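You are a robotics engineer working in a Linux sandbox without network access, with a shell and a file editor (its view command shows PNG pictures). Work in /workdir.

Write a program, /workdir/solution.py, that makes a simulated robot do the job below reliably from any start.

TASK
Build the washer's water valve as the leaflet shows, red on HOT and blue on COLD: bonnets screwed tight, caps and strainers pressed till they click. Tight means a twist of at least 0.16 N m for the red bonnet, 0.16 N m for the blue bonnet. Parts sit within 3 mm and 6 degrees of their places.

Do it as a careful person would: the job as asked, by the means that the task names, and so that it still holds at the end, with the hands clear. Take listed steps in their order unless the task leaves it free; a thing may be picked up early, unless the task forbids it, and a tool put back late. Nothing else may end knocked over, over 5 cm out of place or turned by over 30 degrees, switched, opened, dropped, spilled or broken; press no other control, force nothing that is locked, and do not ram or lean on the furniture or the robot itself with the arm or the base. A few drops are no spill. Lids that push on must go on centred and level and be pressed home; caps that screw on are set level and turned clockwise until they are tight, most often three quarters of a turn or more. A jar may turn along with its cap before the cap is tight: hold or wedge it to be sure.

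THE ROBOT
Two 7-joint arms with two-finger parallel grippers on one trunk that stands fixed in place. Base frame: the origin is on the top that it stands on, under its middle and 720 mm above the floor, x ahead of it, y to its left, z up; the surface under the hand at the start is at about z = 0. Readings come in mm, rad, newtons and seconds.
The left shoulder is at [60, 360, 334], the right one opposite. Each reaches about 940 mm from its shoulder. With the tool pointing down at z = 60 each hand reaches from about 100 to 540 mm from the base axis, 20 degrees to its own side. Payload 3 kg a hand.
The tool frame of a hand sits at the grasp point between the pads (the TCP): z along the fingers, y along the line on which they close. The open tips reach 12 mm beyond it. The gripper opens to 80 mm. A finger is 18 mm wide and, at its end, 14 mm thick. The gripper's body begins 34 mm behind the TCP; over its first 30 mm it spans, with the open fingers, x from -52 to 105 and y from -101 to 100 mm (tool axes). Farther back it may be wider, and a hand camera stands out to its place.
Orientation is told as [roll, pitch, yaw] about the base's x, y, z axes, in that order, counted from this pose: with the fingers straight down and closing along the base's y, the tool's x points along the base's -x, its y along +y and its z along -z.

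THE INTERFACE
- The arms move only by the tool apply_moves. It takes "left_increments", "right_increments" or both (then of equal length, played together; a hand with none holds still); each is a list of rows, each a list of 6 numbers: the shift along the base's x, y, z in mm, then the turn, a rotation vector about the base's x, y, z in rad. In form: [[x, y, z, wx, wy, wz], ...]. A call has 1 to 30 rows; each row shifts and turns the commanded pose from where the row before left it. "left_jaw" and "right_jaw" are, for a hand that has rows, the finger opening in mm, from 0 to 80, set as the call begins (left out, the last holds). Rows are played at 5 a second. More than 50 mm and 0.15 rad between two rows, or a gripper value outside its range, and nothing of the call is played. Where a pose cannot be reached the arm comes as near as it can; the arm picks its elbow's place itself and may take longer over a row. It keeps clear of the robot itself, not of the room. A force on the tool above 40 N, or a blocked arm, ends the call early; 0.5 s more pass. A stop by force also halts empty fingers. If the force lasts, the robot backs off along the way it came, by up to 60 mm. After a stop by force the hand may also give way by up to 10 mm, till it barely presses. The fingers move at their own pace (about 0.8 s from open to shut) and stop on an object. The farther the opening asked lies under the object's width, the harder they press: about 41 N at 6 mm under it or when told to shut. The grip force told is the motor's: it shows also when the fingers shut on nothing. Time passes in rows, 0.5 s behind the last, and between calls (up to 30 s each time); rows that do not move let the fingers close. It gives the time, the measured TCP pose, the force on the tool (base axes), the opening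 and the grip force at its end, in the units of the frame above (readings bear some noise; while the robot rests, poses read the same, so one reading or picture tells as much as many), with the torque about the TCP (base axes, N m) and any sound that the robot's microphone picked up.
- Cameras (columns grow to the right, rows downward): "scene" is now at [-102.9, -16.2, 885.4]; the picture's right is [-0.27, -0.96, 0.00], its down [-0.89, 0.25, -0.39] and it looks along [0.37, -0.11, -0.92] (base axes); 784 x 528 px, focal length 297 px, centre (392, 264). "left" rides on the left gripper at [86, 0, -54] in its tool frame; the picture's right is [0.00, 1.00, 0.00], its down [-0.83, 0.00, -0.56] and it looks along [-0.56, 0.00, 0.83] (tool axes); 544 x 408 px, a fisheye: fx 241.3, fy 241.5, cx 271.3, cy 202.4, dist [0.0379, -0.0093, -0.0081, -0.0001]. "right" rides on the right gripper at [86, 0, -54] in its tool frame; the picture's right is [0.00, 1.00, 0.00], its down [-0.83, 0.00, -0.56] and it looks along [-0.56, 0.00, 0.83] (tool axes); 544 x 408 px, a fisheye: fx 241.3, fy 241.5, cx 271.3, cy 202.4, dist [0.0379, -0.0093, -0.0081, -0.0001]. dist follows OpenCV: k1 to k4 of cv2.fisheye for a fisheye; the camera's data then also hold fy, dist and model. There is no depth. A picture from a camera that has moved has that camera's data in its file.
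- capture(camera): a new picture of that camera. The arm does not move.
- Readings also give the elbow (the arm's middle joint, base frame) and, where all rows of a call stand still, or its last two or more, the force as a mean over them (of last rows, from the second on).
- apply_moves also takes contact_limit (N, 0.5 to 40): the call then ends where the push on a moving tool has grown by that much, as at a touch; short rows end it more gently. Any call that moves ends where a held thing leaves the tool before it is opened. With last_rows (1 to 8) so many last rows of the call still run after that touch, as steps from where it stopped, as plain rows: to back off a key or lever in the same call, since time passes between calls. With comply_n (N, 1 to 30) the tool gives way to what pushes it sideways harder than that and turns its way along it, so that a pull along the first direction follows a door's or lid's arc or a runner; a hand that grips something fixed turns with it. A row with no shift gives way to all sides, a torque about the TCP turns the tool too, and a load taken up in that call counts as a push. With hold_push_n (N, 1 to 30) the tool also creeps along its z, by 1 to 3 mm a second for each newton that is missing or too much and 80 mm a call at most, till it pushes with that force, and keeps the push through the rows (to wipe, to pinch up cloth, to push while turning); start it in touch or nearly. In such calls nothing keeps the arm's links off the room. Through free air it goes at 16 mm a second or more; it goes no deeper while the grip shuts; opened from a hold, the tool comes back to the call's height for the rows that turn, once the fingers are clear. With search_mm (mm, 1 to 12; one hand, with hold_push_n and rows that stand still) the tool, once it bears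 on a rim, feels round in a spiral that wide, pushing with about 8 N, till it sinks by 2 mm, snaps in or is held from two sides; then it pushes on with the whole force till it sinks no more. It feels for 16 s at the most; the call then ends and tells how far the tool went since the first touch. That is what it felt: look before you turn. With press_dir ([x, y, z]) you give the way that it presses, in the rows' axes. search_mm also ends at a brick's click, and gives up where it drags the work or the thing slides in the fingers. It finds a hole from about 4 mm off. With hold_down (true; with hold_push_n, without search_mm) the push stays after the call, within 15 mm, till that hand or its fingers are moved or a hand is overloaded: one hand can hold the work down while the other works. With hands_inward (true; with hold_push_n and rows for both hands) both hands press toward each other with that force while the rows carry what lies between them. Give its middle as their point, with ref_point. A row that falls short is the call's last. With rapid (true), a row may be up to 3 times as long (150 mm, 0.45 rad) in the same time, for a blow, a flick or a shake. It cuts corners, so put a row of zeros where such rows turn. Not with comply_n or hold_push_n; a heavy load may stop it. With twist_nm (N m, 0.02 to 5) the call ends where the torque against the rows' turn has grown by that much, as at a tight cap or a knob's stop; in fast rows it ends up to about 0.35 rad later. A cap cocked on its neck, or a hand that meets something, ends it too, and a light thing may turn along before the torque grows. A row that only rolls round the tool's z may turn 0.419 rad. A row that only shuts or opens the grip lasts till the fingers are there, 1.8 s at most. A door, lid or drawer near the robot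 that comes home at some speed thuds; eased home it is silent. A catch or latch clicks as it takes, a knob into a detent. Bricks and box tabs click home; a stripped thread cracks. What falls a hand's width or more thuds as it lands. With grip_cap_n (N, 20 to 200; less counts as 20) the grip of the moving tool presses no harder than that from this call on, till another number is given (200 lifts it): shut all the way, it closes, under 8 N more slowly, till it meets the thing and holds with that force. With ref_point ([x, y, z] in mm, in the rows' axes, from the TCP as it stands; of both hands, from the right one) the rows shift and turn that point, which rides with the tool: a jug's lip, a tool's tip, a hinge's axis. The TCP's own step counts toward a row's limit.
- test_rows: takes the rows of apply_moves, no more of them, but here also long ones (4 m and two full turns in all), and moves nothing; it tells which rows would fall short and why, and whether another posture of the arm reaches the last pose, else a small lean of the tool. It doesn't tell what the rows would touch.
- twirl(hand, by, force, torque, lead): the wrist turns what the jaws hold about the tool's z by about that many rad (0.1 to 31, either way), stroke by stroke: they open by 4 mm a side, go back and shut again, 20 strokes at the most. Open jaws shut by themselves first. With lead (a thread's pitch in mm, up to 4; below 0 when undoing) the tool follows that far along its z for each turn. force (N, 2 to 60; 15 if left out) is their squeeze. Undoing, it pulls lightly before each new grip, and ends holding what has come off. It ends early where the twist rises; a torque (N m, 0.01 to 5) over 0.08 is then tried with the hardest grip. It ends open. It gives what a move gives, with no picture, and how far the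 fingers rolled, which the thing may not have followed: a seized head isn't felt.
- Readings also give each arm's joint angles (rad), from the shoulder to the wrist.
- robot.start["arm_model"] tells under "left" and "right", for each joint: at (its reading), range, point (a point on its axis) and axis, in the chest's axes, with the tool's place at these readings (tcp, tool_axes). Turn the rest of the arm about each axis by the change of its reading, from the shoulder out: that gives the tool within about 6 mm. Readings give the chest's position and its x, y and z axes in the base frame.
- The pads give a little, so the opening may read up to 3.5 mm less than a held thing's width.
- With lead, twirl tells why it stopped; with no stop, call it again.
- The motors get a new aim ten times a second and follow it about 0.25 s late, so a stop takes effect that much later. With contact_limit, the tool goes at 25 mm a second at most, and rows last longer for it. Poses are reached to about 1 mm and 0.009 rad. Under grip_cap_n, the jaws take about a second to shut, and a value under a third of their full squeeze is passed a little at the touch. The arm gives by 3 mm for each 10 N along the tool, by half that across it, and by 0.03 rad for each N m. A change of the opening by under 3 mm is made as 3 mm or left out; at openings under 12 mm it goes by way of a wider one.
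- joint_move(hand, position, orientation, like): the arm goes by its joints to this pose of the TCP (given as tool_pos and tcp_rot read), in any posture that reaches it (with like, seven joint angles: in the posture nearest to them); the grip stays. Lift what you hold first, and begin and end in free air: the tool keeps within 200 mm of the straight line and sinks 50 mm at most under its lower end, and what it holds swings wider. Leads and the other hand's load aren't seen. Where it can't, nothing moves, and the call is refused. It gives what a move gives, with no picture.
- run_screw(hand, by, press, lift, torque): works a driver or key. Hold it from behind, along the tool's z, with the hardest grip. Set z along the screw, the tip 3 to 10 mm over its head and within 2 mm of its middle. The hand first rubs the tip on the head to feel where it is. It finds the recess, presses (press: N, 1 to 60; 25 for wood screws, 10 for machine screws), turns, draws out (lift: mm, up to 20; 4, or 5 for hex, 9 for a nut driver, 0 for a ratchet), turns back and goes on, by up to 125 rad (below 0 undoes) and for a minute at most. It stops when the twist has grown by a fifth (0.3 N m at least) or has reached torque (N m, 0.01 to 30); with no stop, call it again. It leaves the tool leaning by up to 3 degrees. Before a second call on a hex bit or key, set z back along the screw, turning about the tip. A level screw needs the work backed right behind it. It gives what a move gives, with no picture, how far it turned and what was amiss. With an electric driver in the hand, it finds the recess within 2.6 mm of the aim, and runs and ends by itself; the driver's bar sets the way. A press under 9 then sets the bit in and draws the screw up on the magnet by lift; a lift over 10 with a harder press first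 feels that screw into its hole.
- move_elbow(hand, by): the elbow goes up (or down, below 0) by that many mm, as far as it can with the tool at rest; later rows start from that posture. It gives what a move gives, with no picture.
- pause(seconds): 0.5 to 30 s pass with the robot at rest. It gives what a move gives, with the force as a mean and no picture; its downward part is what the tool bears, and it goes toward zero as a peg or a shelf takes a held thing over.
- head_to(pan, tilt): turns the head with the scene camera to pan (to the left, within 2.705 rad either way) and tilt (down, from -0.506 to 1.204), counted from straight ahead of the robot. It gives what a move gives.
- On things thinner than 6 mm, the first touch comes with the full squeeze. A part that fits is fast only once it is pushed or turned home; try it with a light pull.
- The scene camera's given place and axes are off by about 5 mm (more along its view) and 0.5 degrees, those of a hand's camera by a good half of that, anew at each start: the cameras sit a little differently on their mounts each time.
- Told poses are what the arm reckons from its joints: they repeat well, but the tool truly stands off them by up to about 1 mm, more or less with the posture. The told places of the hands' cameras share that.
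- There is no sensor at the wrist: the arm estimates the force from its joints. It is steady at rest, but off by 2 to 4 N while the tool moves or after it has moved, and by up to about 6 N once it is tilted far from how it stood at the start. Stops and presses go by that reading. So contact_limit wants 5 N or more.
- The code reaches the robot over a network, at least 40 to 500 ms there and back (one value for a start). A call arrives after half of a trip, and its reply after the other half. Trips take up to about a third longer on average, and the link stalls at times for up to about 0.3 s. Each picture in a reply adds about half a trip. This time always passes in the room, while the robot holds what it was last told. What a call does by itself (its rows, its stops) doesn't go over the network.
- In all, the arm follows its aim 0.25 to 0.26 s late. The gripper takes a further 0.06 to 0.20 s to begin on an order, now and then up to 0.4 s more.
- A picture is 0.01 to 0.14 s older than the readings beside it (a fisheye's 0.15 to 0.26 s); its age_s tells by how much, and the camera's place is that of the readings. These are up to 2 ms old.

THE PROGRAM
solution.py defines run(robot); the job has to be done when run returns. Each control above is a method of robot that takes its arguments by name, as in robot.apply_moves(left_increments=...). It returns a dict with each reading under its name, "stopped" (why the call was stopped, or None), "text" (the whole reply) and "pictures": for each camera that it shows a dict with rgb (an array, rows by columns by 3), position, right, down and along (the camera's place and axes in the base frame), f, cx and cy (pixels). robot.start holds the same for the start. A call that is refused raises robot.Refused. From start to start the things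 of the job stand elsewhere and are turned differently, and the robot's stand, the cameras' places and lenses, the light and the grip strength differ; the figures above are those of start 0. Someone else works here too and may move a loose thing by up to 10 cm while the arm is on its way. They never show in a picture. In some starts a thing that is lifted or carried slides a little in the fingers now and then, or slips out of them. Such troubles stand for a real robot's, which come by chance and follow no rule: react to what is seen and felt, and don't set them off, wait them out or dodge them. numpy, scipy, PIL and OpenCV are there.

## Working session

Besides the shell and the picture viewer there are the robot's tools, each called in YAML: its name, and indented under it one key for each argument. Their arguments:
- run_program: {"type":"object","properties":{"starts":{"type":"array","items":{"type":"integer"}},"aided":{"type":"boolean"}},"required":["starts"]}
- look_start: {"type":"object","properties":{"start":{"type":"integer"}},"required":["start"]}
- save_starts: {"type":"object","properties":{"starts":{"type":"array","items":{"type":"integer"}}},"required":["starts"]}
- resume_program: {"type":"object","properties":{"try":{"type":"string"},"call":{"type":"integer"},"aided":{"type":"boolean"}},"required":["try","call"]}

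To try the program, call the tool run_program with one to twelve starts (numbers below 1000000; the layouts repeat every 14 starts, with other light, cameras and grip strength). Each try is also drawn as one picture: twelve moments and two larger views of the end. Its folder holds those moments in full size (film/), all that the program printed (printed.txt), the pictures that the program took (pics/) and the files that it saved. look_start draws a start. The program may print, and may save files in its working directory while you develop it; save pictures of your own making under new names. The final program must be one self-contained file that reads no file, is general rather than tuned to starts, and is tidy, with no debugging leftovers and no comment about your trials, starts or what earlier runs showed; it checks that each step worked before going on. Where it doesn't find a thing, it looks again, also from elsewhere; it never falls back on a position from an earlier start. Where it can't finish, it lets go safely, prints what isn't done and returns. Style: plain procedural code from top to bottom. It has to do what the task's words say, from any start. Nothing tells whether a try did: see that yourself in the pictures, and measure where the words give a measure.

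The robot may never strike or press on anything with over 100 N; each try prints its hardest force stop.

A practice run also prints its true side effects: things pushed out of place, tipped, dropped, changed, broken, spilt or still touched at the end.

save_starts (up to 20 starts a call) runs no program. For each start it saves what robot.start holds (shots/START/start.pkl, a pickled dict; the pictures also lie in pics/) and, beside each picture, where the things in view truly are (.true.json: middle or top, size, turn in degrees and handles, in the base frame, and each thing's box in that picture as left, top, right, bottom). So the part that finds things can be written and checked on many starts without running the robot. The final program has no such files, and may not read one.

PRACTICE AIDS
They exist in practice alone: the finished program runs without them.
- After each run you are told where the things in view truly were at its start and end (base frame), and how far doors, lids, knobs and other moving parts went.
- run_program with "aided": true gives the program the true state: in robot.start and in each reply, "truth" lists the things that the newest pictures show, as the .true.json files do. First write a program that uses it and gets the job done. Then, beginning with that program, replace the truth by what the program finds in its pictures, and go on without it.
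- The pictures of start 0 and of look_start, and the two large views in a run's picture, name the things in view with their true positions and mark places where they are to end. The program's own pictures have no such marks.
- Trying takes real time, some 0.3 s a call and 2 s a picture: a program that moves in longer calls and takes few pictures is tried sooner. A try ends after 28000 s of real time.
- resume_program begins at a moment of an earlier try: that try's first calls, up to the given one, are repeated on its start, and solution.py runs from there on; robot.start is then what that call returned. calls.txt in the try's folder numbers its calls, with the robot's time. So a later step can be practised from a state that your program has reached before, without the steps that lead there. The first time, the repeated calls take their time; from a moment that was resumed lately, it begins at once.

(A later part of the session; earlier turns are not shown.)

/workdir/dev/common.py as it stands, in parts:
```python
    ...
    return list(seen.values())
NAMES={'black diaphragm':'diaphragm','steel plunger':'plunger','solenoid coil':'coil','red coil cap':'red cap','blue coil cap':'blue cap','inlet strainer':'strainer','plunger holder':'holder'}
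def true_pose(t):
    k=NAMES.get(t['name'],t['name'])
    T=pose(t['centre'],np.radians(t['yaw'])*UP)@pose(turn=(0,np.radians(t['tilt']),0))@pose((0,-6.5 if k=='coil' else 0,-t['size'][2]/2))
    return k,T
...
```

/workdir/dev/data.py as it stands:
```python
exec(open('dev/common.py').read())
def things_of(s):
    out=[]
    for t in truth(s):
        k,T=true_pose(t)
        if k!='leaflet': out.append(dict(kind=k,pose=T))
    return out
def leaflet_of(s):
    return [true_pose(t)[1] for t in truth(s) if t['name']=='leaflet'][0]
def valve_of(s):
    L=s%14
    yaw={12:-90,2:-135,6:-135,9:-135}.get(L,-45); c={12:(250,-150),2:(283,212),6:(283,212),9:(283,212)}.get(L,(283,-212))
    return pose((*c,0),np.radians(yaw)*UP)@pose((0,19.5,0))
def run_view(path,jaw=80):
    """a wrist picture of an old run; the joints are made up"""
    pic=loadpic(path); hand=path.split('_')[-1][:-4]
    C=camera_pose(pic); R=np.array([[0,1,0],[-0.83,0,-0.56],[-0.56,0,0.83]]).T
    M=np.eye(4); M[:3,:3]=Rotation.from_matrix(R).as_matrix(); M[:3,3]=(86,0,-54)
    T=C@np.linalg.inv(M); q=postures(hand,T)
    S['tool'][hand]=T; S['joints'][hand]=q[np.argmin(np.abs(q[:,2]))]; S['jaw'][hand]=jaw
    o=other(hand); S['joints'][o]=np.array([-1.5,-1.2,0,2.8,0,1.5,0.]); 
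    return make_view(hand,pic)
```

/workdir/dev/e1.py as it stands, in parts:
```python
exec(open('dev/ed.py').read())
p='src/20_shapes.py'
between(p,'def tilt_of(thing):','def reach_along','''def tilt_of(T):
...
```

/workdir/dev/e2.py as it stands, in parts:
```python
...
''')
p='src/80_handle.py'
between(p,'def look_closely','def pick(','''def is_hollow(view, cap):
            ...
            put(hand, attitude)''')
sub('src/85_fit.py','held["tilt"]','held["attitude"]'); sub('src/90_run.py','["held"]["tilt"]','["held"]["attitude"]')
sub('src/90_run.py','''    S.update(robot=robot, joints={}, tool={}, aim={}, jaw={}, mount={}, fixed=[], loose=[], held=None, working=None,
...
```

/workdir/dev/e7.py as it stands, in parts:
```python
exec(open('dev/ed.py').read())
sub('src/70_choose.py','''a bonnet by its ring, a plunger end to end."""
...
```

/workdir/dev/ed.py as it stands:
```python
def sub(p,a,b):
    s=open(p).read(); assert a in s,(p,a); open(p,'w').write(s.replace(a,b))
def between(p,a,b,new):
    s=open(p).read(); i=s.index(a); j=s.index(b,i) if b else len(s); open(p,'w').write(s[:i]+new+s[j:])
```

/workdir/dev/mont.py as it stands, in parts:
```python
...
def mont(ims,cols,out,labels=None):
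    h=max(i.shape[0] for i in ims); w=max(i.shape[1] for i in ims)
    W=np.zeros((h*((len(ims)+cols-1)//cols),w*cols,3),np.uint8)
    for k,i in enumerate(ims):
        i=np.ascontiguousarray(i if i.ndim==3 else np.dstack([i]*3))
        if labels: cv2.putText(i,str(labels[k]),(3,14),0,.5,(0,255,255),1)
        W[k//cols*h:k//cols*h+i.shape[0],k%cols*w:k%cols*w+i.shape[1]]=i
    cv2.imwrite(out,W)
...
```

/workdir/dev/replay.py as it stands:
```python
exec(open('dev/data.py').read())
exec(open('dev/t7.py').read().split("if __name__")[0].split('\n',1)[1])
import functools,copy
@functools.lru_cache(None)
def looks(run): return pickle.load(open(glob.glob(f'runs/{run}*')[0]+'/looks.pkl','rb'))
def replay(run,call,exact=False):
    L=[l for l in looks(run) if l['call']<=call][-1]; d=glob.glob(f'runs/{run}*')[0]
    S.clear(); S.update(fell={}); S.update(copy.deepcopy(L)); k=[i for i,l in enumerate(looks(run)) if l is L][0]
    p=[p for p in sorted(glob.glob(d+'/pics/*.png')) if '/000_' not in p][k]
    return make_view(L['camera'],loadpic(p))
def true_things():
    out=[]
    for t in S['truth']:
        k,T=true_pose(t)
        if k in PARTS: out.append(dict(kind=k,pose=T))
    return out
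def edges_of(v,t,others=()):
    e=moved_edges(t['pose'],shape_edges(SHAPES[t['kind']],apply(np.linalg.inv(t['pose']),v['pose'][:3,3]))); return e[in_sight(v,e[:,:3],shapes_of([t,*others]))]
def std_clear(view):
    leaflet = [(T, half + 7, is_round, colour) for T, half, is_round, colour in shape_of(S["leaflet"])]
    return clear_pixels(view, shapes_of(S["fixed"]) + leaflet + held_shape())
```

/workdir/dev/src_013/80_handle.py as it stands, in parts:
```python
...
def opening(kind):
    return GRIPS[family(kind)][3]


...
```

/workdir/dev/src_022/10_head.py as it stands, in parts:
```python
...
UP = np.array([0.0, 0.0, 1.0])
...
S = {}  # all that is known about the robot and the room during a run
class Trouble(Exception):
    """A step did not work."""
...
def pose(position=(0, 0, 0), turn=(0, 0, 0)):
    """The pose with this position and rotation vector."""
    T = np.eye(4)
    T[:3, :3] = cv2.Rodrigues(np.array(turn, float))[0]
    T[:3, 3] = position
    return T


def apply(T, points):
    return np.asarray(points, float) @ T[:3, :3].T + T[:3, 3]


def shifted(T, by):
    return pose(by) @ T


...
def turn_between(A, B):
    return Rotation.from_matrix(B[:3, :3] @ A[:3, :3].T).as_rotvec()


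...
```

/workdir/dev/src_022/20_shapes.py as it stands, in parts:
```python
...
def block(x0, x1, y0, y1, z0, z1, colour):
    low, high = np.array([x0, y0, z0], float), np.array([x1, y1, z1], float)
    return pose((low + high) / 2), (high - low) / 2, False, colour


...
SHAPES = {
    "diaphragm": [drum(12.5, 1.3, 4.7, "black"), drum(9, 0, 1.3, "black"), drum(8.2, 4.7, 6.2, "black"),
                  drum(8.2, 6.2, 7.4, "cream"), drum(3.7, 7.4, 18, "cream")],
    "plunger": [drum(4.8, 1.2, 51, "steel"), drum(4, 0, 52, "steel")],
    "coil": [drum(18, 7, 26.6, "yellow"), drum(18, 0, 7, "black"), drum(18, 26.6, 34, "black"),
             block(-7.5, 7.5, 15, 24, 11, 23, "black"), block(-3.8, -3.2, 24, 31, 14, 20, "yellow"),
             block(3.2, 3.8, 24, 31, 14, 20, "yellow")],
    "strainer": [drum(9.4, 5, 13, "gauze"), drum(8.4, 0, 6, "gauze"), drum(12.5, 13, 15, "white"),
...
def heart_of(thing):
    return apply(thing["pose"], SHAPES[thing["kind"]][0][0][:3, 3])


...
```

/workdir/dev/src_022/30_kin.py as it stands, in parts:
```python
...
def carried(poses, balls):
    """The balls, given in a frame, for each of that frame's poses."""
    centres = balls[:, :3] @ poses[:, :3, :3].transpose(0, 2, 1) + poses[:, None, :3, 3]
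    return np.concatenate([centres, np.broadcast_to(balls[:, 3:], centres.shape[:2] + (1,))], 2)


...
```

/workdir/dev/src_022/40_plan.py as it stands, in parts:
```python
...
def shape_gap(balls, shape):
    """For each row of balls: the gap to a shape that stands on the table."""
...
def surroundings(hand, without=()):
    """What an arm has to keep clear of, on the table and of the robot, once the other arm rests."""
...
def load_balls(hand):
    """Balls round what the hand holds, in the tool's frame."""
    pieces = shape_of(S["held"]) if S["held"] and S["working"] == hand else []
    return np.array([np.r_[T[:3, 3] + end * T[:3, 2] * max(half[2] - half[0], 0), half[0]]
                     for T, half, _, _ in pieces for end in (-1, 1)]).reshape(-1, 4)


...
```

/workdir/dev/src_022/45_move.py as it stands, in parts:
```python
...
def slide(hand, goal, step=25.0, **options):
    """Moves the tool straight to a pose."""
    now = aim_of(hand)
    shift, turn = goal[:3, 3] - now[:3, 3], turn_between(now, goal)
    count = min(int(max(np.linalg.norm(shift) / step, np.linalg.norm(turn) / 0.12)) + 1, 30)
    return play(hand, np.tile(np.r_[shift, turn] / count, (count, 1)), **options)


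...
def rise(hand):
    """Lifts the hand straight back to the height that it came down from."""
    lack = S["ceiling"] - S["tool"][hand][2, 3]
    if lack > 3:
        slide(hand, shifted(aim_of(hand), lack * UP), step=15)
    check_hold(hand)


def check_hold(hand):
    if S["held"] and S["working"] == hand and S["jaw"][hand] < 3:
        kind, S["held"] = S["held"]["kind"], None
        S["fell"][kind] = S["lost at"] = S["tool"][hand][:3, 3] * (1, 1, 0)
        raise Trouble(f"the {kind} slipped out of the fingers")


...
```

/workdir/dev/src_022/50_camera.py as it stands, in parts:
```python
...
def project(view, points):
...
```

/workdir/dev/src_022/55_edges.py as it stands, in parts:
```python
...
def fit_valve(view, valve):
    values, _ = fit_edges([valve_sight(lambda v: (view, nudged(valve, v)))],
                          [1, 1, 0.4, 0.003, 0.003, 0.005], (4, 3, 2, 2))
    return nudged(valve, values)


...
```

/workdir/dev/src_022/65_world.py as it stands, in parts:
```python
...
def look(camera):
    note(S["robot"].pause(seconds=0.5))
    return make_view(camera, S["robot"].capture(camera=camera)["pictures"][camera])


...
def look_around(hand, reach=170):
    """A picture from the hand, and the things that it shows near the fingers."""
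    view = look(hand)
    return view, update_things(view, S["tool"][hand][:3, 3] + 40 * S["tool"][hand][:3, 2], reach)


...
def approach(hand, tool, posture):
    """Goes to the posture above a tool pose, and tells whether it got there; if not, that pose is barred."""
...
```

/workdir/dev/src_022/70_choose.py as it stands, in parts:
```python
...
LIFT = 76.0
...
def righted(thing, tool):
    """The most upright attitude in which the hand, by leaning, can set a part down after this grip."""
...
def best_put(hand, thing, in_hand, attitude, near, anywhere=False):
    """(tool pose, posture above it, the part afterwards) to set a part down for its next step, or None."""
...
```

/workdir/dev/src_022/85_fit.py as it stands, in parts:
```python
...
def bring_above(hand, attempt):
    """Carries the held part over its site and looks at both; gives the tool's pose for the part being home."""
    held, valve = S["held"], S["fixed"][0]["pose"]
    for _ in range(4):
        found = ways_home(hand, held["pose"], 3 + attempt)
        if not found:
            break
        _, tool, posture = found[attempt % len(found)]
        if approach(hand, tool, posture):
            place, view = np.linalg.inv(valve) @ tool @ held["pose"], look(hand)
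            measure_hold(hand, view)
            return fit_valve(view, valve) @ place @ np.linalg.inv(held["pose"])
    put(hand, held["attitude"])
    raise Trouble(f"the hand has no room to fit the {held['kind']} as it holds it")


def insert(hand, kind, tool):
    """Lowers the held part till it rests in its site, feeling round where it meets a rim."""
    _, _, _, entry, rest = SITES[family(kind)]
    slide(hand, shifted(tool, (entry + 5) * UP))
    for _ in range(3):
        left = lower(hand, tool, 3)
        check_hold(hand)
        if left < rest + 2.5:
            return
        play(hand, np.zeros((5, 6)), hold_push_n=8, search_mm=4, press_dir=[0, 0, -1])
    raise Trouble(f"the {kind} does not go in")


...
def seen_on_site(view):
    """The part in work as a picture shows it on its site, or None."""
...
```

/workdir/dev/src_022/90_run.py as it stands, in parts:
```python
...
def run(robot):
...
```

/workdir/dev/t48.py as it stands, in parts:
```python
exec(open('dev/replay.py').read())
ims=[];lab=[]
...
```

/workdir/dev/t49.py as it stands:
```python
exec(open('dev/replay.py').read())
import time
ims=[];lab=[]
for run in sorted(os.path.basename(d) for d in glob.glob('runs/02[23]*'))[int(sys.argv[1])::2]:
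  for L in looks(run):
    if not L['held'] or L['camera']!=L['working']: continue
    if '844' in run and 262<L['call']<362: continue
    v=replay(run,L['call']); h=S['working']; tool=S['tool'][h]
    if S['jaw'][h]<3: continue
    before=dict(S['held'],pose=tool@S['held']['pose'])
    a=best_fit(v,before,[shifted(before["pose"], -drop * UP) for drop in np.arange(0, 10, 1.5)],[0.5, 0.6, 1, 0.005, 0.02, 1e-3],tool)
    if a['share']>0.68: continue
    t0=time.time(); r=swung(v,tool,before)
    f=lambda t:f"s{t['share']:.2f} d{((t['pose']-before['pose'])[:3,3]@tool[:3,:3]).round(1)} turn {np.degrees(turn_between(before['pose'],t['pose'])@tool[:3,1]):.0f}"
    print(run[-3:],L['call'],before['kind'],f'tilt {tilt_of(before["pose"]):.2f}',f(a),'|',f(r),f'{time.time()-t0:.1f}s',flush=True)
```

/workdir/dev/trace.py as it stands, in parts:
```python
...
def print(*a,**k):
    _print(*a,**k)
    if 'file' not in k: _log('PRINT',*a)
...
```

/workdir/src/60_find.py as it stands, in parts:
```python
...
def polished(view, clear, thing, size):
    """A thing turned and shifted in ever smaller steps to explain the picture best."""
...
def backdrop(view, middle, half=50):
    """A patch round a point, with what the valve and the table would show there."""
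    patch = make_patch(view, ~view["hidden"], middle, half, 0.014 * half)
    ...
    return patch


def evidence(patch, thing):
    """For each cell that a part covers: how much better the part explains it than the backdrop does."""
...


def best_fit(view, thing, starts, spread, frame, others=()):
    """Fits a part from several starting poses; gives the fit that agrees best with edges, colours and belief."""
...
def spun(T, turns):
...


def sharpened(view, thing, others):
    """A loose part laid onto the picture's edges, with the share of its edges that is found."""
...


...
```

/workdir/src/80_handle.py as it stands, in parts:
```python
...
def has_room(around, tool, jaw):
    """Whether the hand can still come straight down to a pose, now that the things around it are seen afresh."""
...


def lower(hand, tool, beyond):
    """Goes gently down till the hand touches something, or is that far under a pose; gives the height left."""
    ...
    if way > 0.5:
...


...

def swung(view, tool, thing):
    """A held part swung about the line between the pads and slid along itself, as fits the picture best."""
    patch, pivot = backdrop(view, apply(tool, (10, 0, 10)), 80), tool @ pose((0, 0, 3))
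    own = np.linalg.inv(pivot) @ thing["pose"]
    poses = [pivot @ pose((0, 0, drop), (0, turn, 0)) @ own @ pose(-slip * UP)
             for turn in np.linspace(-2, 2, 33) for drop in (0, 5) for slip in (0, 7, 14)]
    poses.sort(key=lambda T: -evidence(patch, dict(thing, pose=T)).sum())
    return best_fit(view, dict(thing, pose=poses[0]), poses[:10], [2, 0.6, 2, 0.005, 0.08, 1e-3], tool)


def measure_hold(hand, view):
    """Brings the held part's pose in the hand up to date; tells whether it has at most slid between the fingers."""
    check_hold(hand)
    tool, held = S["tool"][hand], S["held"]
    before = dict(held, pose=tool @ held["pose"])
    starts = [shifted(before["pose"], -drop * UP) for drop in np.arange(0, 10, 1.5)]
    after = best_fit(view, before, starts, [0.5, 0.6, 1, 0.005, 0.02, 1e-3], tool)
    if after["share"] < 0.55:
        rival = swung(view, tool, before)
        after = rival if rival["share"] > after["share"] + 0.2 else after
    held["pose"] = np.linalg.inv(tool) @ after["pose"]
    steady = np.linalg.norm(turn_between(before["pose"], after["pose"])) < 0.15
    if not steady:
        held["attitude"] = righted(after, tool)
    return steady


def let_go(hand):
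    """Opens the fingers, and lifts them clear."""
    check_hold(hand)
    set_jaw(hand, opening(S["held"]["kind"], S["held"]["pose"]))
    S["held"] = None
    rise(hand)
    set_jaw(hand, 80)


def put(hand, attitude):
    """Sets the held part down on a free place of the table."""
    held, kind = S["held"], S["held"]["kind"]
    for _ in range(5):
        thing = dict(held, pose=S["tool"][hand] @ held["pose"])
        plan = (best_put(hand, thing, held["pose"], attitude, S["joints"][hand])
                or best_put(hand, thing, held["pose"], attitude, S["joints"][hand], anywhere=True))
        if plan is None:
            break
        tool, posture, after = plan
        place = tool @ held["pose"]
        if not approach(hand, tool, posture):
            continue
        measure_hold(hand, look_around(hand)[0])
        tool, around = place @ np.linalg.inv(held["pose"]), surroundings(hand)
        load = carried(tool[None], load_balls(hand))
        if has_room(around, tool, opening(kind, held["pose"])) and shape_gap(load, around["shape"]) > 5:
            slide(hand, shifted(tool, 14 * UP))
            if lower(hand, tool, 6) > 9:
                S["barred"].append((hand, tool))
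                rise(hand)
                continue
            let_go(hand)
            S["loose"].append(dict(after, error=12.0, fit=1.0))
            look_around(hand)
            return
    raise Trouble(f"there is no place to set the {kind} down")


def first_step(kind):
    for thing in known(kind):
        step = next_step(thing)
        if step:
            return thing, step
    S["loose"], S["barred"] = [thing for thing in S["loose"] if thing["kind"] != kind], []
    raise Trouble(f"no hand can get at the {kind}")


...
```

View /workdir/a.png

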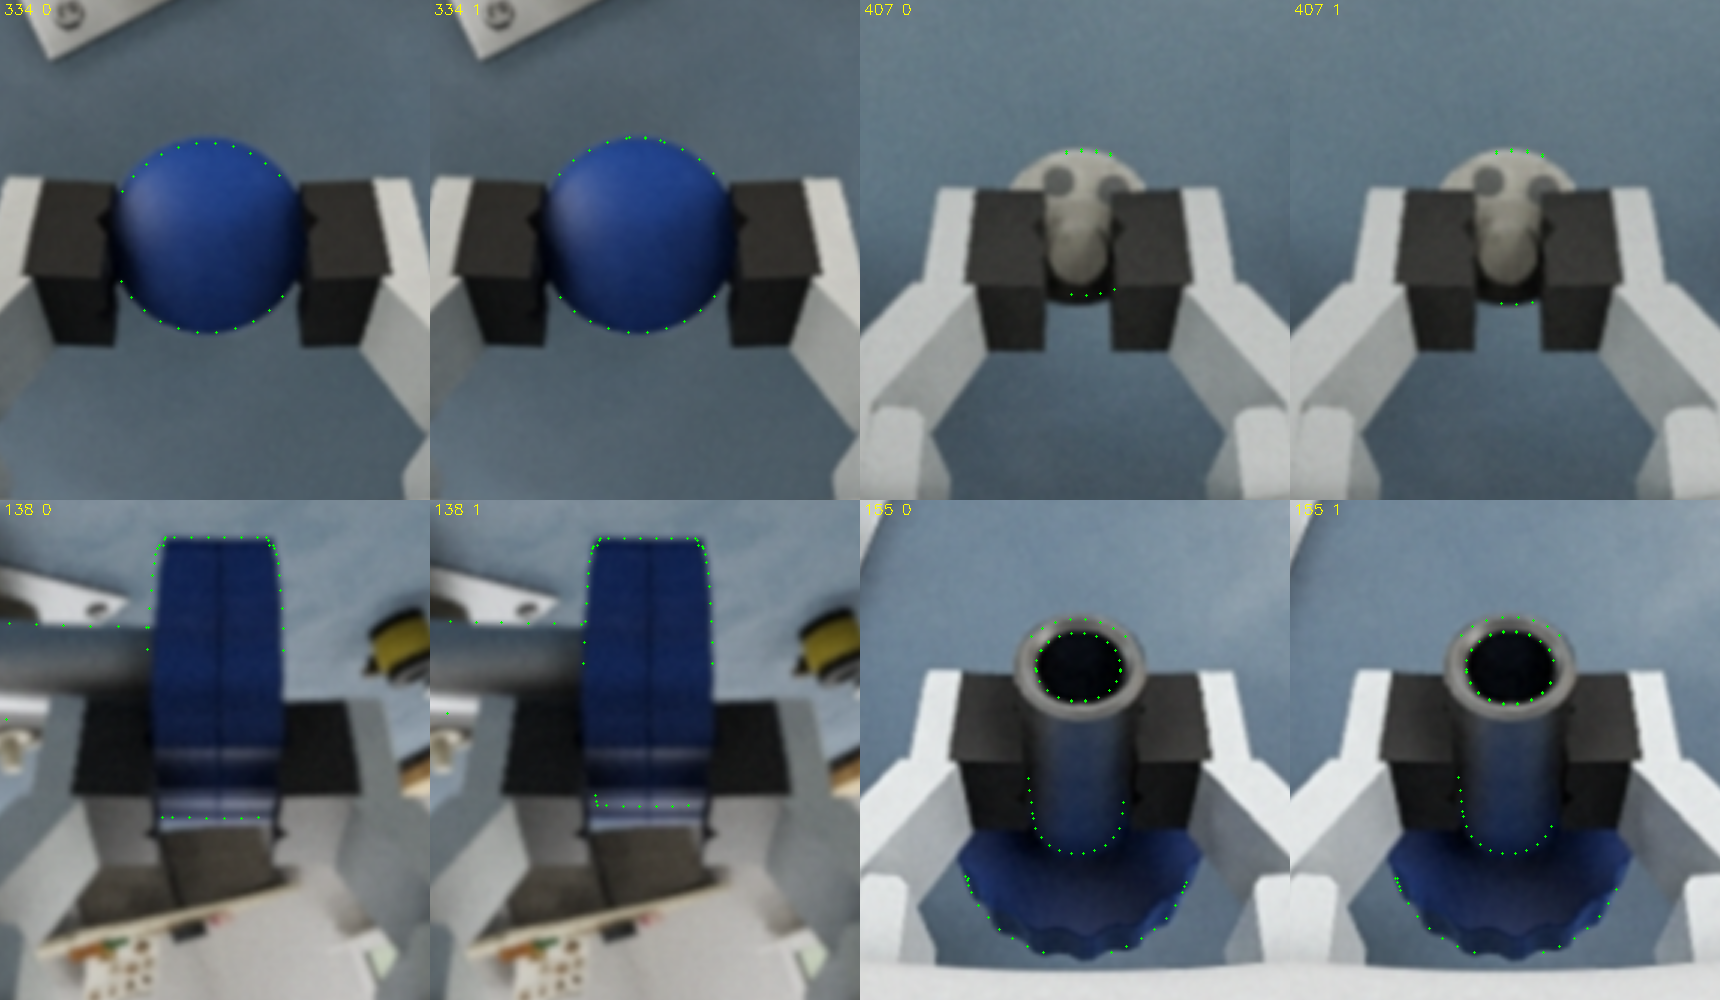

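```bash
cd /workdir && python - <<'E'
exec(open('dev/ed.py').read())
between('src/80_handle.py','def swung(','def let_go(','''def swung(view, tool, thing):
    """A held part as it is, or swung between the pads and slid along itself if that fits the picture clearly better."""
    patch, pivot = backdrop(view, apply(tool, (10, 0, 10)), 80), tool @ pose((0, 0, 3))
    own = np.linalg.inv(pivot) @ thing["pose"]
    poses = [pivot @ pose((0, 0, drop), (0, turn, 0)) @ own @ pose(-slip * UP)
             for turn in np.linspace(-2, 2, 33) for drop in (0, 5) for slip in (0, 7, 14)]
    poses.sort(key=lambda T: -evidence(patch, dict(thing, pose=T)).sum())
    rival = best_fit(view, dict(thing, pose=poses[0]), poses[:10], [2, 0.6, 2, 0.005, 0.08, 1e-3], tool)
    old, new = evidence(patch, thing), evidence(patch, rival)
    return rival if rival["share"] > thing["share"] + 0.15 and new.sum() - old.sum() > 0.2 * abs(new).sum() else thing


def measure_hold(hand, view):
    """Brings the held part's pose in the hand up to date; tells False if it has not just slid, but swung round."""
    check_hold(hand)
    tool, held = S["tool"][hand], S["held"]
    before = dict(held, pose=tool @ held["pose"])
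    starts = [shifted(before["pose"], -drop * UP) for drop in np.arange(0, 10, 1.5)]
    after = best_fit(view, before, starts, [0.5, 0.6, 1, 0.005, 0.02, 1e-3], tool)
    if after["share"] < 0.55:
        after = swung(view, tool, after)
    held["pose"] = np.linalg.inv(tool) @ after["pose"]
    steady = np.linalg.norm(turn_between(before["pose"], after["pose"])) < 0.15
    if not steady:
        held["attitude"] = righted(after, tool)
    return steady


''')
between('src/80_handle.py','def put(','def first_step(','''def put(hand, attitude):
    """Sets the held part down on a free place of the table.

    A touch too high up is first taken for something in the way; the second time the part itself hangs lower."""
    held, kind, highest = S["held"], S["held"]["kind"], 9
    for _ in range(6):
        thing = dict(held, pose=S["tool"][hand] @ held["pose"])
        plan = (best_put(hand, thing, held["pose"], attitude, S["joints"][hand])
                or best_put(hand, thing, held["pose"], attitude, S["joints"][hand], anywhere=True))
        if plan is None:
            break
        tool, posture, after = plan
        place = tool @ held["pose"]
        if not approach(hand, tool, posture):
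            continue
        if not measure_hold(hand, look_around(hand)[0]):
            attitude = held["attitude"]
            continue
        tool, around = place @ np.linalg.inv(held["pose"]), surroundings(hand)
        load = carried(tool[None], load_balls(hand))
        if has_room(around, tool, opening(kind, held["pose"])) and shape_gap(load, around["shape"]) > 5:
            if not slide(hand, shifted(tool, 14 * UP), contact_limit=10)["stopped"]:
                lower(hand, tool, 10)
            if S["tool"][hand][2, 3] - tool[2, 3] < highest:
                let_go(hand)
                S["loose"].append(dict(after, error=12.0, fit=1.0))
                look_around(hand)
                return
            S["barred"].append((hand, tool))
            highest = LIFT
            rise(hand)
    raise Trouble(f"there is no place to set the {kind} down")


''')
sub('src/85_fit.py','''        if approach(hand, tool, posture):
            place, view = np.linalg.inv(valve) @ tool @ held["pose"], look(hand)
            measure_hold(hand, view)
            return fit_valve(view, valve) @ place @ np.linalg.inv(held["pose"])
''','''        if approach(hand, tool, posture):
            place, view = np.linalg.inv(valve) @ tool @ held["pose"], look(hand)
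            if measure_hold(hand, view):
                return fit_valve(view, valve) @ place @ np.linalg.inv(held["pose"])
''')
sub('src/85_fit.py','''    slide(hand, shifted(tool, (entry + 5) * UP))
''','''    slide(hand, shifted(tool, (entry + 5) * UP), contact_limit=12)
''')
E
python - <<'E'
s=open('/workdir/dev/t49.py').read()
s=s.replace("r=swung(v,tool,before)","r=swung(v,tool,a)").replace("if a['share']>0.68: continue","if a['share']>0.68: continue").replace("if '844' in run and 262<L['call']<362: continue","")
s=s.replace("print(run[-3:]","if r is not a or '844' in run: print(run[-3:]")
open('/workdir/dev/t49.py','w').write(s)
E
(python dev/t49.py 0 > /tmp/a0.txt &  python dev/t49.py 1 > /tmp/a1.txt; wait); cat /tmp/a0.txt /tmp/a1.txt
```

```text
844 170 red bonnet tilt 1.87 s0.61 d[-0.1  0.4 -0.8] turn 0 | s0.61 d[-0.1  0.4 -0.8] turn 0 1.6s
844 191 red bonnet tilt 0.37 s0.52 d[-0.2 -0.3 -1.6] turn -1 | s0.52 d[-0.2 -0.3 -1.6] turn -1 1.6s
844 235 blue bonnet tilt 1.87 s0.26 d[-0.2  0.3  0.4] turn -0 | s0.80 d[-39.2   1.   75.9] turn -108 1.5s
844 241 blue bonnet tilt 1.87 s0.19 d[ 0.1 -0.4  9.2] turn 0 | s0.48 d[-35.3  -0.5  72.3] turn -95 1.5s
844 247 blue bonnet tilt 1.87 s0.23 d[-0.9  0.3 -0.2] turn -1 | s0.45 d[-37.3  -0.8  62.9] turn -97 1.5s
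844 253 blue bonnet tilt 1.87 s0.22 d[-0.6  0.4 -1.6] turn 0 | s0.64 d[-38.5  -0.9  60.3] turn -103 1.6s
844 259 blue bonnet tilt 1.87 s0.16 d[-0.4 -0.2 -0.9] turn 0 | s0.75 d[-37.9   0.2  60.4] turn -106 1.6s
844 265 blue bonnet tilt 1.87 s0.20 d[-0.6 -0.2  2.2] turn -1 | s0.72 d[-37.3   0.3  60.3] turn -106 1.7s
844 271 blue bonnet tilt 1.87 s0.06 d[-0.1  0.2  1. ] turn 0 | s0.73 d[-38.9   0.6  50.6] turn -106 1.7s
844 277 blue bonnet tilt 1.87 s0.03 d[-0.   0.  -0.2] turn 0 | s0.76 d[-39.1   0.5  48.2] turn -105 1.6s
844 283 blue bonnet tilt 1.87 s0.05 d[ 0.1 -0.4 -0.3] turn 0 | s0.80 d[-38.6  -1.   46.7] turn -106 1.5s
844 289 blue bonnet tilt 1.86 s0.08 d[ 0.  -0.1  1.1] turn 0 | s0.78 d[-37.6  -0.1  45.7] turn -105 1.5s
844 295 blue bonnet tilt 1.87 s0.00 d[-0.  0. -0.] turn -0 | s0.67 d[-37.1  -0.2  43.7] turn -99 1.5s
844 301 blue bonnet tilt 1.87 s0.08 d[-0.   0.  -0.2] turn 0 | s0.70 d[-37.   -0.   43.1] turn -99 1.4s
844 307 blue bonnet tilt 1.87 s0.02 d[-0.  -0.  -0.2] turn 0 | s0.74 d[-37.7   0.5  42.1] turn -105 1.6s
844 313 blue bonnet tilt 1.87 s0.03 d[-0.  -0.1  0.3] turn -0 | s0.71 d[-38.5   0.7  42.7] turn -104 1.6s
844 319 blue bonnet tilt 1.87 s0.00 d[ 0. -0.  0.] turn -0 | s0.68 d[-38.4   1.   41.8] turn -105 1.6s
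844 325 blue bonnet tilt 1.87 s0.11 d[-0.1  0.2  3.3] turn -0 | s0.48 d[-31.5  -0.2  39.1] turn -83 1.5s
844 331 blue bonnet tilt 1.87 s0.06 d[-0.   0.   1.4] turn 0 | s0.55 d[-34.9  -0.2  37.5] turn -84 1.6s
844 337 blue bonnet tilt 1.87 s0.00 d[ 0. -0.  0.] turn 0 | s0.39 d[-32.5  -0.2  35.1] turn -83 1.6s
844 343 blue bonnet tilt 1.87 s0.00 d[ 0. -0.  0.] turn 0 | s0.35 d[-38.4   0.1  40.7] turn -92 1.5s
844 349 blue bonnet tilt 1.87 s0.00 d[0. 0. 0.] turn -0 | s0.32 d[-37.1   0.1  40.3] turn -90 1.6s
844 355 blue bonnet tilt 1.87 s0.11 d[-0.1 -0.4  2.6] turn -0 | s0.57 d[-35.6  -0.5  42.1] turn -84 1.5s
844 361 blue bonnet tilt 1.87 s0.09 d[0.  0.1 1.7] turn -0 | s0.47 d[-34.   -0.2  40. ] turn -82 1.6s
```

```bash
cd /workdir && python - <<'E'
exec(open('dev/ed.py').read())
sub('src/85_fit.py','''        if left < rest + 2.5:
''','''        if left < rest + 2.5 or S["clicked"]:
''')
E
ls runs/023_start849; cat > dev/t50.py <<'E'
exec(open('dev/replay.py').read())
true={725:(-46,-44),739:(-47,-46),724:(-46,-45),727:(-45,-43),840:(-46,-46),841:(-45,-45),842:(-135,-134),843:(-45,-45),844:(-47,-45),845:(-44,-45),846:(-134,-136),847:(-44,-46),848:(-45,-45),849:(-131,-136),852:(-91,-92),853:(-45,-45)}
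ims=[];lab=[]
for run in sorted(os.path.basename(d) for d in glob.glob('runs/02[23]*')):
    LL=looks(run); out=[]
    for n in (0,1):
        c=[L for L in LL if L.get('home') and L['home']['kind']=='coil' and sum(t['kind']=='coil' for t in L['fixed'])==n][-1]['call']
        v=replay(run,c); t=seen_on_site(v)
        y=np.degrees(np.arctan2(-t['pose'][0,1],t['pose'][1,1])); yv=np.degrees(np.arctan2(-S['home']['pose'][0,1],S['home']['pose'][1,1]))
        rel=np.degrees(np.arctan2(*(np.linalg.inv(t['pose'])@v['pose'])[:2,3]))
        out.append(f"est {y:.1f} true {true[int(run[-3:])][n]} err {y-true[int(run[-3:])][n]:+.1f} valve {yv:.1f} view {rel:.0f} s{t['share']:.2f}")
        if '849' in run or '844' in run:
            im=cv2.resize(np.ascontiguousarray(v['rgb'].astype(np.uint8)[...,::-1]),None,fx=5,fy=5,interpolation=cv2.INTER_CUBIC)
            for p in project(v,edges_of(v,t,S['fixed'])[:,:3]): cv2.circle(im,tuple((5*p+2).round().astype(int)),1,(0,255,0),-1)
            x,yy=(5*project(v,heart_of(t))).astype(int); ims.append(im[yy-350:yy+300,x-320:x+320]); lab.append(run[-3:]+f' {n}')
    print(run[-3:],*out,sep=' | ')
mont(ims,2,'a.png',lab)
E
python dev/t50.py
```

```text
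calls.txt
film
film.png
log.txt
looks.pkl
pics
printed.txt
solution.py
724 | est -45.5 true -46 err +0.5 valve -45.0 view 30 s0.86 | est -45.0 true -45 err -0.0 valve -45.0 view 14 s0.84
725 | est -45.0 true -46 err +1.0 valve -44.9 view 29 s0.85 | est -45.5 true -44 err -1.5 valve -44.9 view -16 s0.81
727 | est -44.5 true -45 err +0.5 valve -45.0 view -14 s0.84 | est -43.8 true -43 err -0.8 valve -45.0 view -15 s0.82
739 | est -45.5 true -47 err +1.5 valve -45.2 view 31 s0.86 | est -46.7 true -46 err -0.7 valve -45.2 view 29 s0.81
840 | est -46.8 true -46 err -0.8 valve -44.9 view -15 s0.84 | est -45.8 true -46 err +0.2 valve -44.9 view 31 s0.81
841 | est -45.6 true -45 err -0.6 valve -45.1 view -30 s0.82 | est -45.1 true -45 err -0.1 valve -45.1 view 30 s0.82
842 | est -133.9 true -135 err +1.1 valve -134.6 view 31 s0.86 | est -134.4 true -134 err -0.4 valve -134.6 view 16 s0.81
843 | est -44.8 true -45 err +0.2 valve -45.4 view -14 s0.86 | est -44.6 true -45 err +0.4 valve -45.4 view 1 s0.94
844 | est -45.8 true -47 err +1.2 valve -45.1 view 27 s0.86 | est -45.6 true -45 err -0.6 valve -45.1 view 11 s0.86
845 | est -42.8 true -44 err +1.2 valve -45.0 view 4 s0.89 | est -44.0 true -45 err +1.0 valve -45.0 view 32 s0.85
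846 | est -134.1 true -134 err -0.1 valve -135.1 view -12 s0.85 | est -136.5 true -136 err -0.5 valve -135.1 view 16 s0.84
847 | est -44.9 true -44 err -0.9 valve -45.1 view -29 s0.81 | est -46.6 true -46 err -0.6 valve -45.1 view 13 s0.86
848 | est -43.9 true -45 err +1.1 valve -44.8 view 0 s0.90 | est -43.6 true -45 err +1.4 valve -44.8 view 15 s0.85
849 | est -133.0 true -131 err -2.0 valve -135.2 view -28 s0.82 | est -132.4 true -136 err +3.6 valve -135.2 view 32 s0.79
852 | est -89.8 true -91 err +1.2 valve -90.1 view 32 s0.83 | est -91.7 true -92 err +0.3 valve -90.1 view 14 s0.84
853 | est -44.2 true -45 err +0.8 valve -44.9 view -15 s0.84 | est -45.6 true -45 err -0.6 valve -44.9 view -30 s0.84
```

View /workdir/a.png

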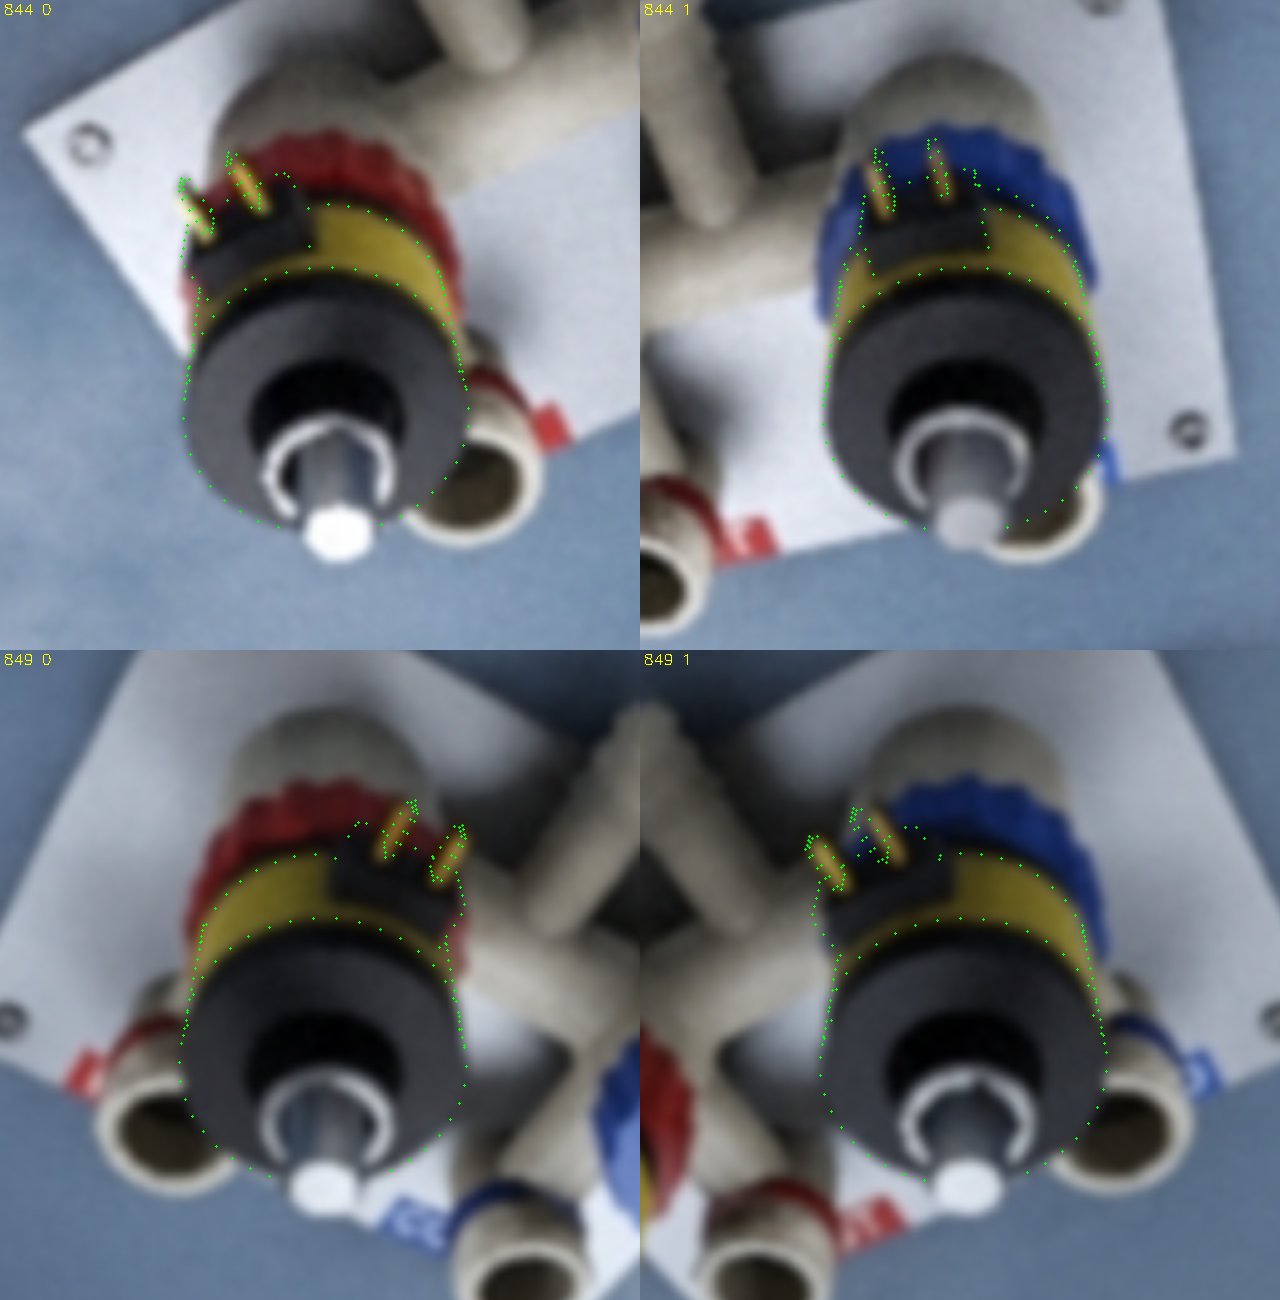

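```bash
cd /workdir && cat > dev/t51.py <<'E'
exec(open('dev/replay.py').read())
exec([l for l in open('dev/t50.py') if l.startswith('true=')][0])
V=[]
for run in sorted(os.path.basename(d) for d in glob.glob('runs/02[23]*')):
    LL=looks(run)
    for n in (0,1):
        c=[L for L in LL if L.get('home') and L['home']['kind']=='coil' and sum(t['kind']=='coil' for t in L['fixed'])==n][-1]['call']
        v=replay(run,c); V.append((v,copy.deepcopy({k:S[k] for k in S}),true[int(run[-3:])][n],seen_on_site(v)))
def model(x,t,w,y1,y2,z0,z1,b0=11,b1=23):
    SHAPES['coil'][3:]=[block(-w,w,15,y1,b0,b1,'black'),block(-x-t,-x+t,y1,y2,z0,z1,'yellow'),block(x-t,x+t,y1,y2,z0,z1,'yellow')]
def test(*p):
    model(*p); E=[];Sh=[]
    for v,s,tr,t0 in V:
        S.clear(); S.update(s)
        t=best_fit(v,t0,spun(t0['pose'],(-0.07,0,0.07)),[1,1,1,1e-3,1e-3,0.1],t0['pose'],S['fixed'])
        E.append(np.degrees(np.arctan2(-t['pose'][0,1],t['pose'][1,1]))-tr); Sh.append(t['share'])
    E=np.array(E); print(p,f'mean {E.mean():.2f} rms {np.sqrt((E**2).mean()):.2f} max {abs(E).max():.1f} share {np.mean(Sh):.3f}',flush=True)
for p in eval(sys.argv[1]): test(*p)
E
(python dev/t51.py "[(x,0.3,7.5,24,31,14,20) for x in (3.5,3.8,4,4.2,4.5)]+[(4,t,7.5,24,31,14,20) for t in (0.4,0.5)]" > /tmp/a0.txt & python dev/t51.py "[(4,0.4,w,24,31,14,20) for w in (7,8,8.5)]+[(4,0.4,8,y1,y2,14,20) for y1,y2 in ((23,31),(24,30),(24,32),(25,32))]" > /tmp/a1.txt; wait); cat /tmp/a0.txt /tmp/a1.txt
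```

```text
(3.5, 0.3, 7.5, 24, 31, 14, 20) mean 0.26 rms 1.17 max 3.7 share 0.841
(3.8, 0.3, 7.5, 24, 31, 14, 20) mean 0.22 rms 1.38 max 2.7 share 0.842
(4, 0.3, 7.5, 24, 31, 14, 20) mean 0.35 rms 1.41 max 3.0 share 0.850
(4.2, 0.3, 7.5, 24, 31, 14, 20) mean 0.32 rms 1.44 max 3.1 share 0.845
(4.5, 0.3, 7.5, 24, 31, 14, 20) mean 0.22 rms 1.19 max 3.0 share 0.841
(4, 0.4, 7.5, 24, 31, 14, 20) mean 0.24 rms 1.18 max 2.4 share 0.844
(4, 0.5, 7.5, 24, 31, 14, 20) mean 0.26 rms 1.23 max 2.5 share 0.852
(4, 0.4, 7, 24, 31, 14, 20) mean 0.39 rms 1.48 max 2.6 share 0.826
(4, 0.4, 8, 24, 31, 14, 20) mean 0.23 rms 1.15 max 2.5 share 0.849
(4, 0.4, 8.5, 24, 31, 14, 20) mean 0.12 rms 1.30 max 2.7 share 0.824
(4, 0.4, 8, 23, 31, 14, 20) mean 0.26 rms 1.53 max 3.2 share 0.866
(4, 0.4, 8, 24, 30, 14, 20) mean 0.45 rms 1.57 max 4.5 share 0.844
(4, 0.4, 8, 24, 32, 14, 20) mean 0.29 rms 1.08 max 2.2 share 0.826
(4, 0.4, 8, 25, 32, 14, 20) mean -0.00 rms 1.12 max 2.5 share 0.798
```

```bash
cd /workdir && cat > dev/t52.py <<'E'
exec(open('dev/replay.py').read())
V=[]
for run in sorted(os.path.basename(d) for d in glob.glob('runs/016*')):
  for L in looks(run):
    if L['camera']=='scene' or L['mount'].get('scene') is None or L['held']: continue
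    tool=L['tool'][L['camera']]
    P=[t for t in L['truth'] if t['name']=='solenoid coil' and np.hypot(*(tool[:3,3]-t['centre'])[:2])<25 and t['centre'][2]<20 and t['tilt']<3]
    for t in P:
        v=replay(run,L['call']); clear=std_clear(v); k,T=true_pose(t)
        V.append((v,clear,copy.deepcopy(dict(S)),t['yaw'],T))
print(len(V))
def model(x,t,w,y1,y2,z0,z1,b0=11,b1=23):
    SHAPES['coil'][3:]=[block(-w,w,15,y1,b0,b1,'black'),block(-x-t,-x+t,y1,y2,z0,z1,'yellow'),block(x-t,x+t,y1,y2,z0,z1,'yellow')]
for p in eval(sys.argv[1]):
    model(*p); E=[];Sh=[]
    for k,(v,clear,s,tr,T) in enumerate(V):
        S.clear(); S.update(s)
        t=sharpened(v,polished(v,clear,dict(kind='coil',pose=T@pose(turn=0.1*np.sin(k*2.4)*UP)),42),S['fixed'])
        E.append((np.degrees(np.arctan2(-t['pose'][0,1],t['pose'][1,1]))-tr+180)%360-180); Sh.append(t['share'])
    E=np.array(E); print(p,f'mean {E.mean():.2f} rms {np.sqrt((E**2).mean()):.2f} top {np.sort(abs(E))[-4:].round(1)} share {np.mean(Sh):.3f}',flush=True)
E
(python dev/t52.py "[(3.5,0.3,7.5,24,31,14,20),(4,0.4,7.5,24,31,14,20)]" > /tmp/a0.txt & python dev/t52.py "[(4,0.4,8,24,31,14,20),(4,0.4,8,23.5,31.5,14,20)]" > /tmp/a1.txt; wait); cat /tmp/a0.txt /tmp/a1.txt
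```

```text
50
(3.5, 0.3, 7.5, 24, 31, 14, 20) mean 1.27 rms 5.33 top [ 2.9  3.4 12.8 34.7] share 0.887
(4, 0.4, 7.5, 24, 31, 14, 20) mean 1.84 rms 6.94 top [ 3.2 13.  13.8 44.5] share 0.892
50
(4, 0.4, 8, 24, 31, 14, 20) mean 1.39 rms 4.09 top [13.  13.8 14.  15. ] share 0.889
(4, 0.4, 8, 23.5, 31.5, 14, 20) mean 1.58 rms 5.86 top [ 2.8 14.  15.7 34.9] share 0.890
```

```bash
cd /workdir && python - <<'E'
s=open('dev/t52.py').read()
s=s.replace("Sh.append(t['share'])","Sh.append(t['share']); A.append(np.degrees(np.arctan2(*(np.linalg.inv(T)@v['pose'])[:2,3])))").replace("E=[];Sh=[]","E=[];Sh=[];A=[]")
s+="    A=np.array(A); f=abs(A)<75; print('   facing',f.sum(),f'mean {E[f].mean():.2f} rms {np.sqrt((E[f]**2).mean()):.2f} max {abs(E[f]).max():.1f}',[(round(a),round(e)) for a,e in zip(A,E) if abs(e)>2.6])\n"
open('dev/t52.py','w').write(s)
E
(python dev/t52.py "[(3.5,0.3,7.5,24,31,14,20),(4,0.4,7.5,24,31,14,20)]" > /tmp/a0.txt & python dev/t52.py "[(4,0.4,8,24,31,14,20),(4,0.4,8,23.5,31.5,14,20)]" > /tmp/a1.txt; wait); cat /tmp/a0.txt /tmp/a1.txt
```

```text
50
(3.5, 0.3, 7.5, 24, 31, 14, 20) mean 1.27 rms 5.33 top [ 2.9  3.4 12.8 34.7] share 0.887
   facing 39 mean 0.15 rms 0.74 max 1.4 [(165, 3), (151, 13), (138, 35), (161, 3)]
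(4, 0.4, 7.5, 24, 31, 14, 20) mean 1.84 rms 6.94 top [ 3.2 13.  13.8 44.5] share 0.892
   facing 39 mean 0.18 rms 0.99 max 2.0 [(165, 3), (147, 13), (151, 14), (138, 44), (161, 3)]
50
(4, 0.4, 8, 24, 31, 14, 20) mean 1.39 rms 4.09 top [13.  13.8 14.  15. ] share 0.889
   facing 39 mean 0.10 rms 0.87 max 1.8 [(165, 3), (149, 14), (147, 13), (151, 14), (138, 15), (161, 3)]
(4, 0.4, 8, 23.5, 31.5, 14, 20) mean 1.58 rms 5.86 top [ 2.8 14.  15.7 34.9] share 0.890
   facing 39 mean 0.14 rms 0.87 max 1.8 [(165, 3), (147, 35), (151, 14), (138, 16), (161, 3)]
```

```bash
cd /workdir && python - <<'E'
exec(open('dev/ed.py').read())
sub('src/20_shapes.py','''             block(-7.5, 7.5, 15, 24, 11, 23, "black"), block(-3.8, -3.2, 24, 31, 14, 20, "yellow"),
             block(3.2, 3.8, 24, 31, 14, 20, "yellow")],''','''             block(-8, 8, 15, 24, 11, 23, "black"), block(-4.4, -3.6, 24, 31, 14, 20, "yellow"),
             block(3.6, 4.4, 24, 31, 14, 20, "yellow")],''')
E
cat src/*.py dev/trace.py > solution.py; python -c "import solution"; awk 'length>120' src/*.py
```

```text
(no output)
```

run_program:
  starts: [844]

```text
start 844: the program ran to its end; ended at 1105 s after 487 calls; force stops 0; side effects: none; picture: runs/024_start844/film.png
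truly, at the start (base frame, mm): black diaphragm middle [100.0, -44.0, 9.0], turned -173.0 degrees; steel plunger middle [450.0, -331.0, 32.0], turned -9.0 degrees; solenoid coil middle [253.0, 52.0, 17.0], turned 0.0 degrees; black diaphragm middle [603.0, -425.0, 9.0], turned 23.0 degrees; steel plunger middle [505.0, -339.0, 32.0], turned -9.0 degrees; solenoid coil middle [430.0, -103.0, 17.0], turned -144.0 degrees; red bonnet middle [261.0, -521.0, 16.0], turned -90.0 degrees; red coil cap middle [302.0, -98.0, 13.0], turned 52.0 degrees; inlet strainer middle [179.0, -316.0, 14.0], turned 141.0 degrees; blue bonnet middle [141.0, 112.0, 16.0], turned 38.0 degrees; blue coil cap middle [442.0, -496.0, 13.0], turned -151.0 degrees; inlet strainer middle [230.0, -369.0, 14.0], turned 85.0 degrees; leaflet middle [552.0, 8.0, 133.0], turned -40.0 degrees; plunger holder middle [478.0, -335.0, 11.0], turned -9.0 degrees
truly, at the end (base frame, mm): solenoid coil middle [272.0, -167.0, 75.0], turned -46.0 degrees; solenoid coil middle [329.0, -223.0, 75.0], turned -45.0 degrees; red bonnet middle [267.0, -171.0, 72.0], turned -31.0 degrees; red coil cap middle [267.0, -171.0, 106.0], turned 52.0 degrees; inlet strainer middle [228.0, -211.0, 42.0], turned 175.0 degrees; blue bonnet middle [324.0, -228.0, 72.0], turned 34.0 degrees; blue coil cap middle [324.0, -228.0, 106.0], turned -136.0 degrees; inlet strainer middle [284.0, -267.0, 42.0], turned 70.0 degrees; leaflet middle [552.0, 8.0, 133.0], turned -40.0 degrees
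The valve is built.
```

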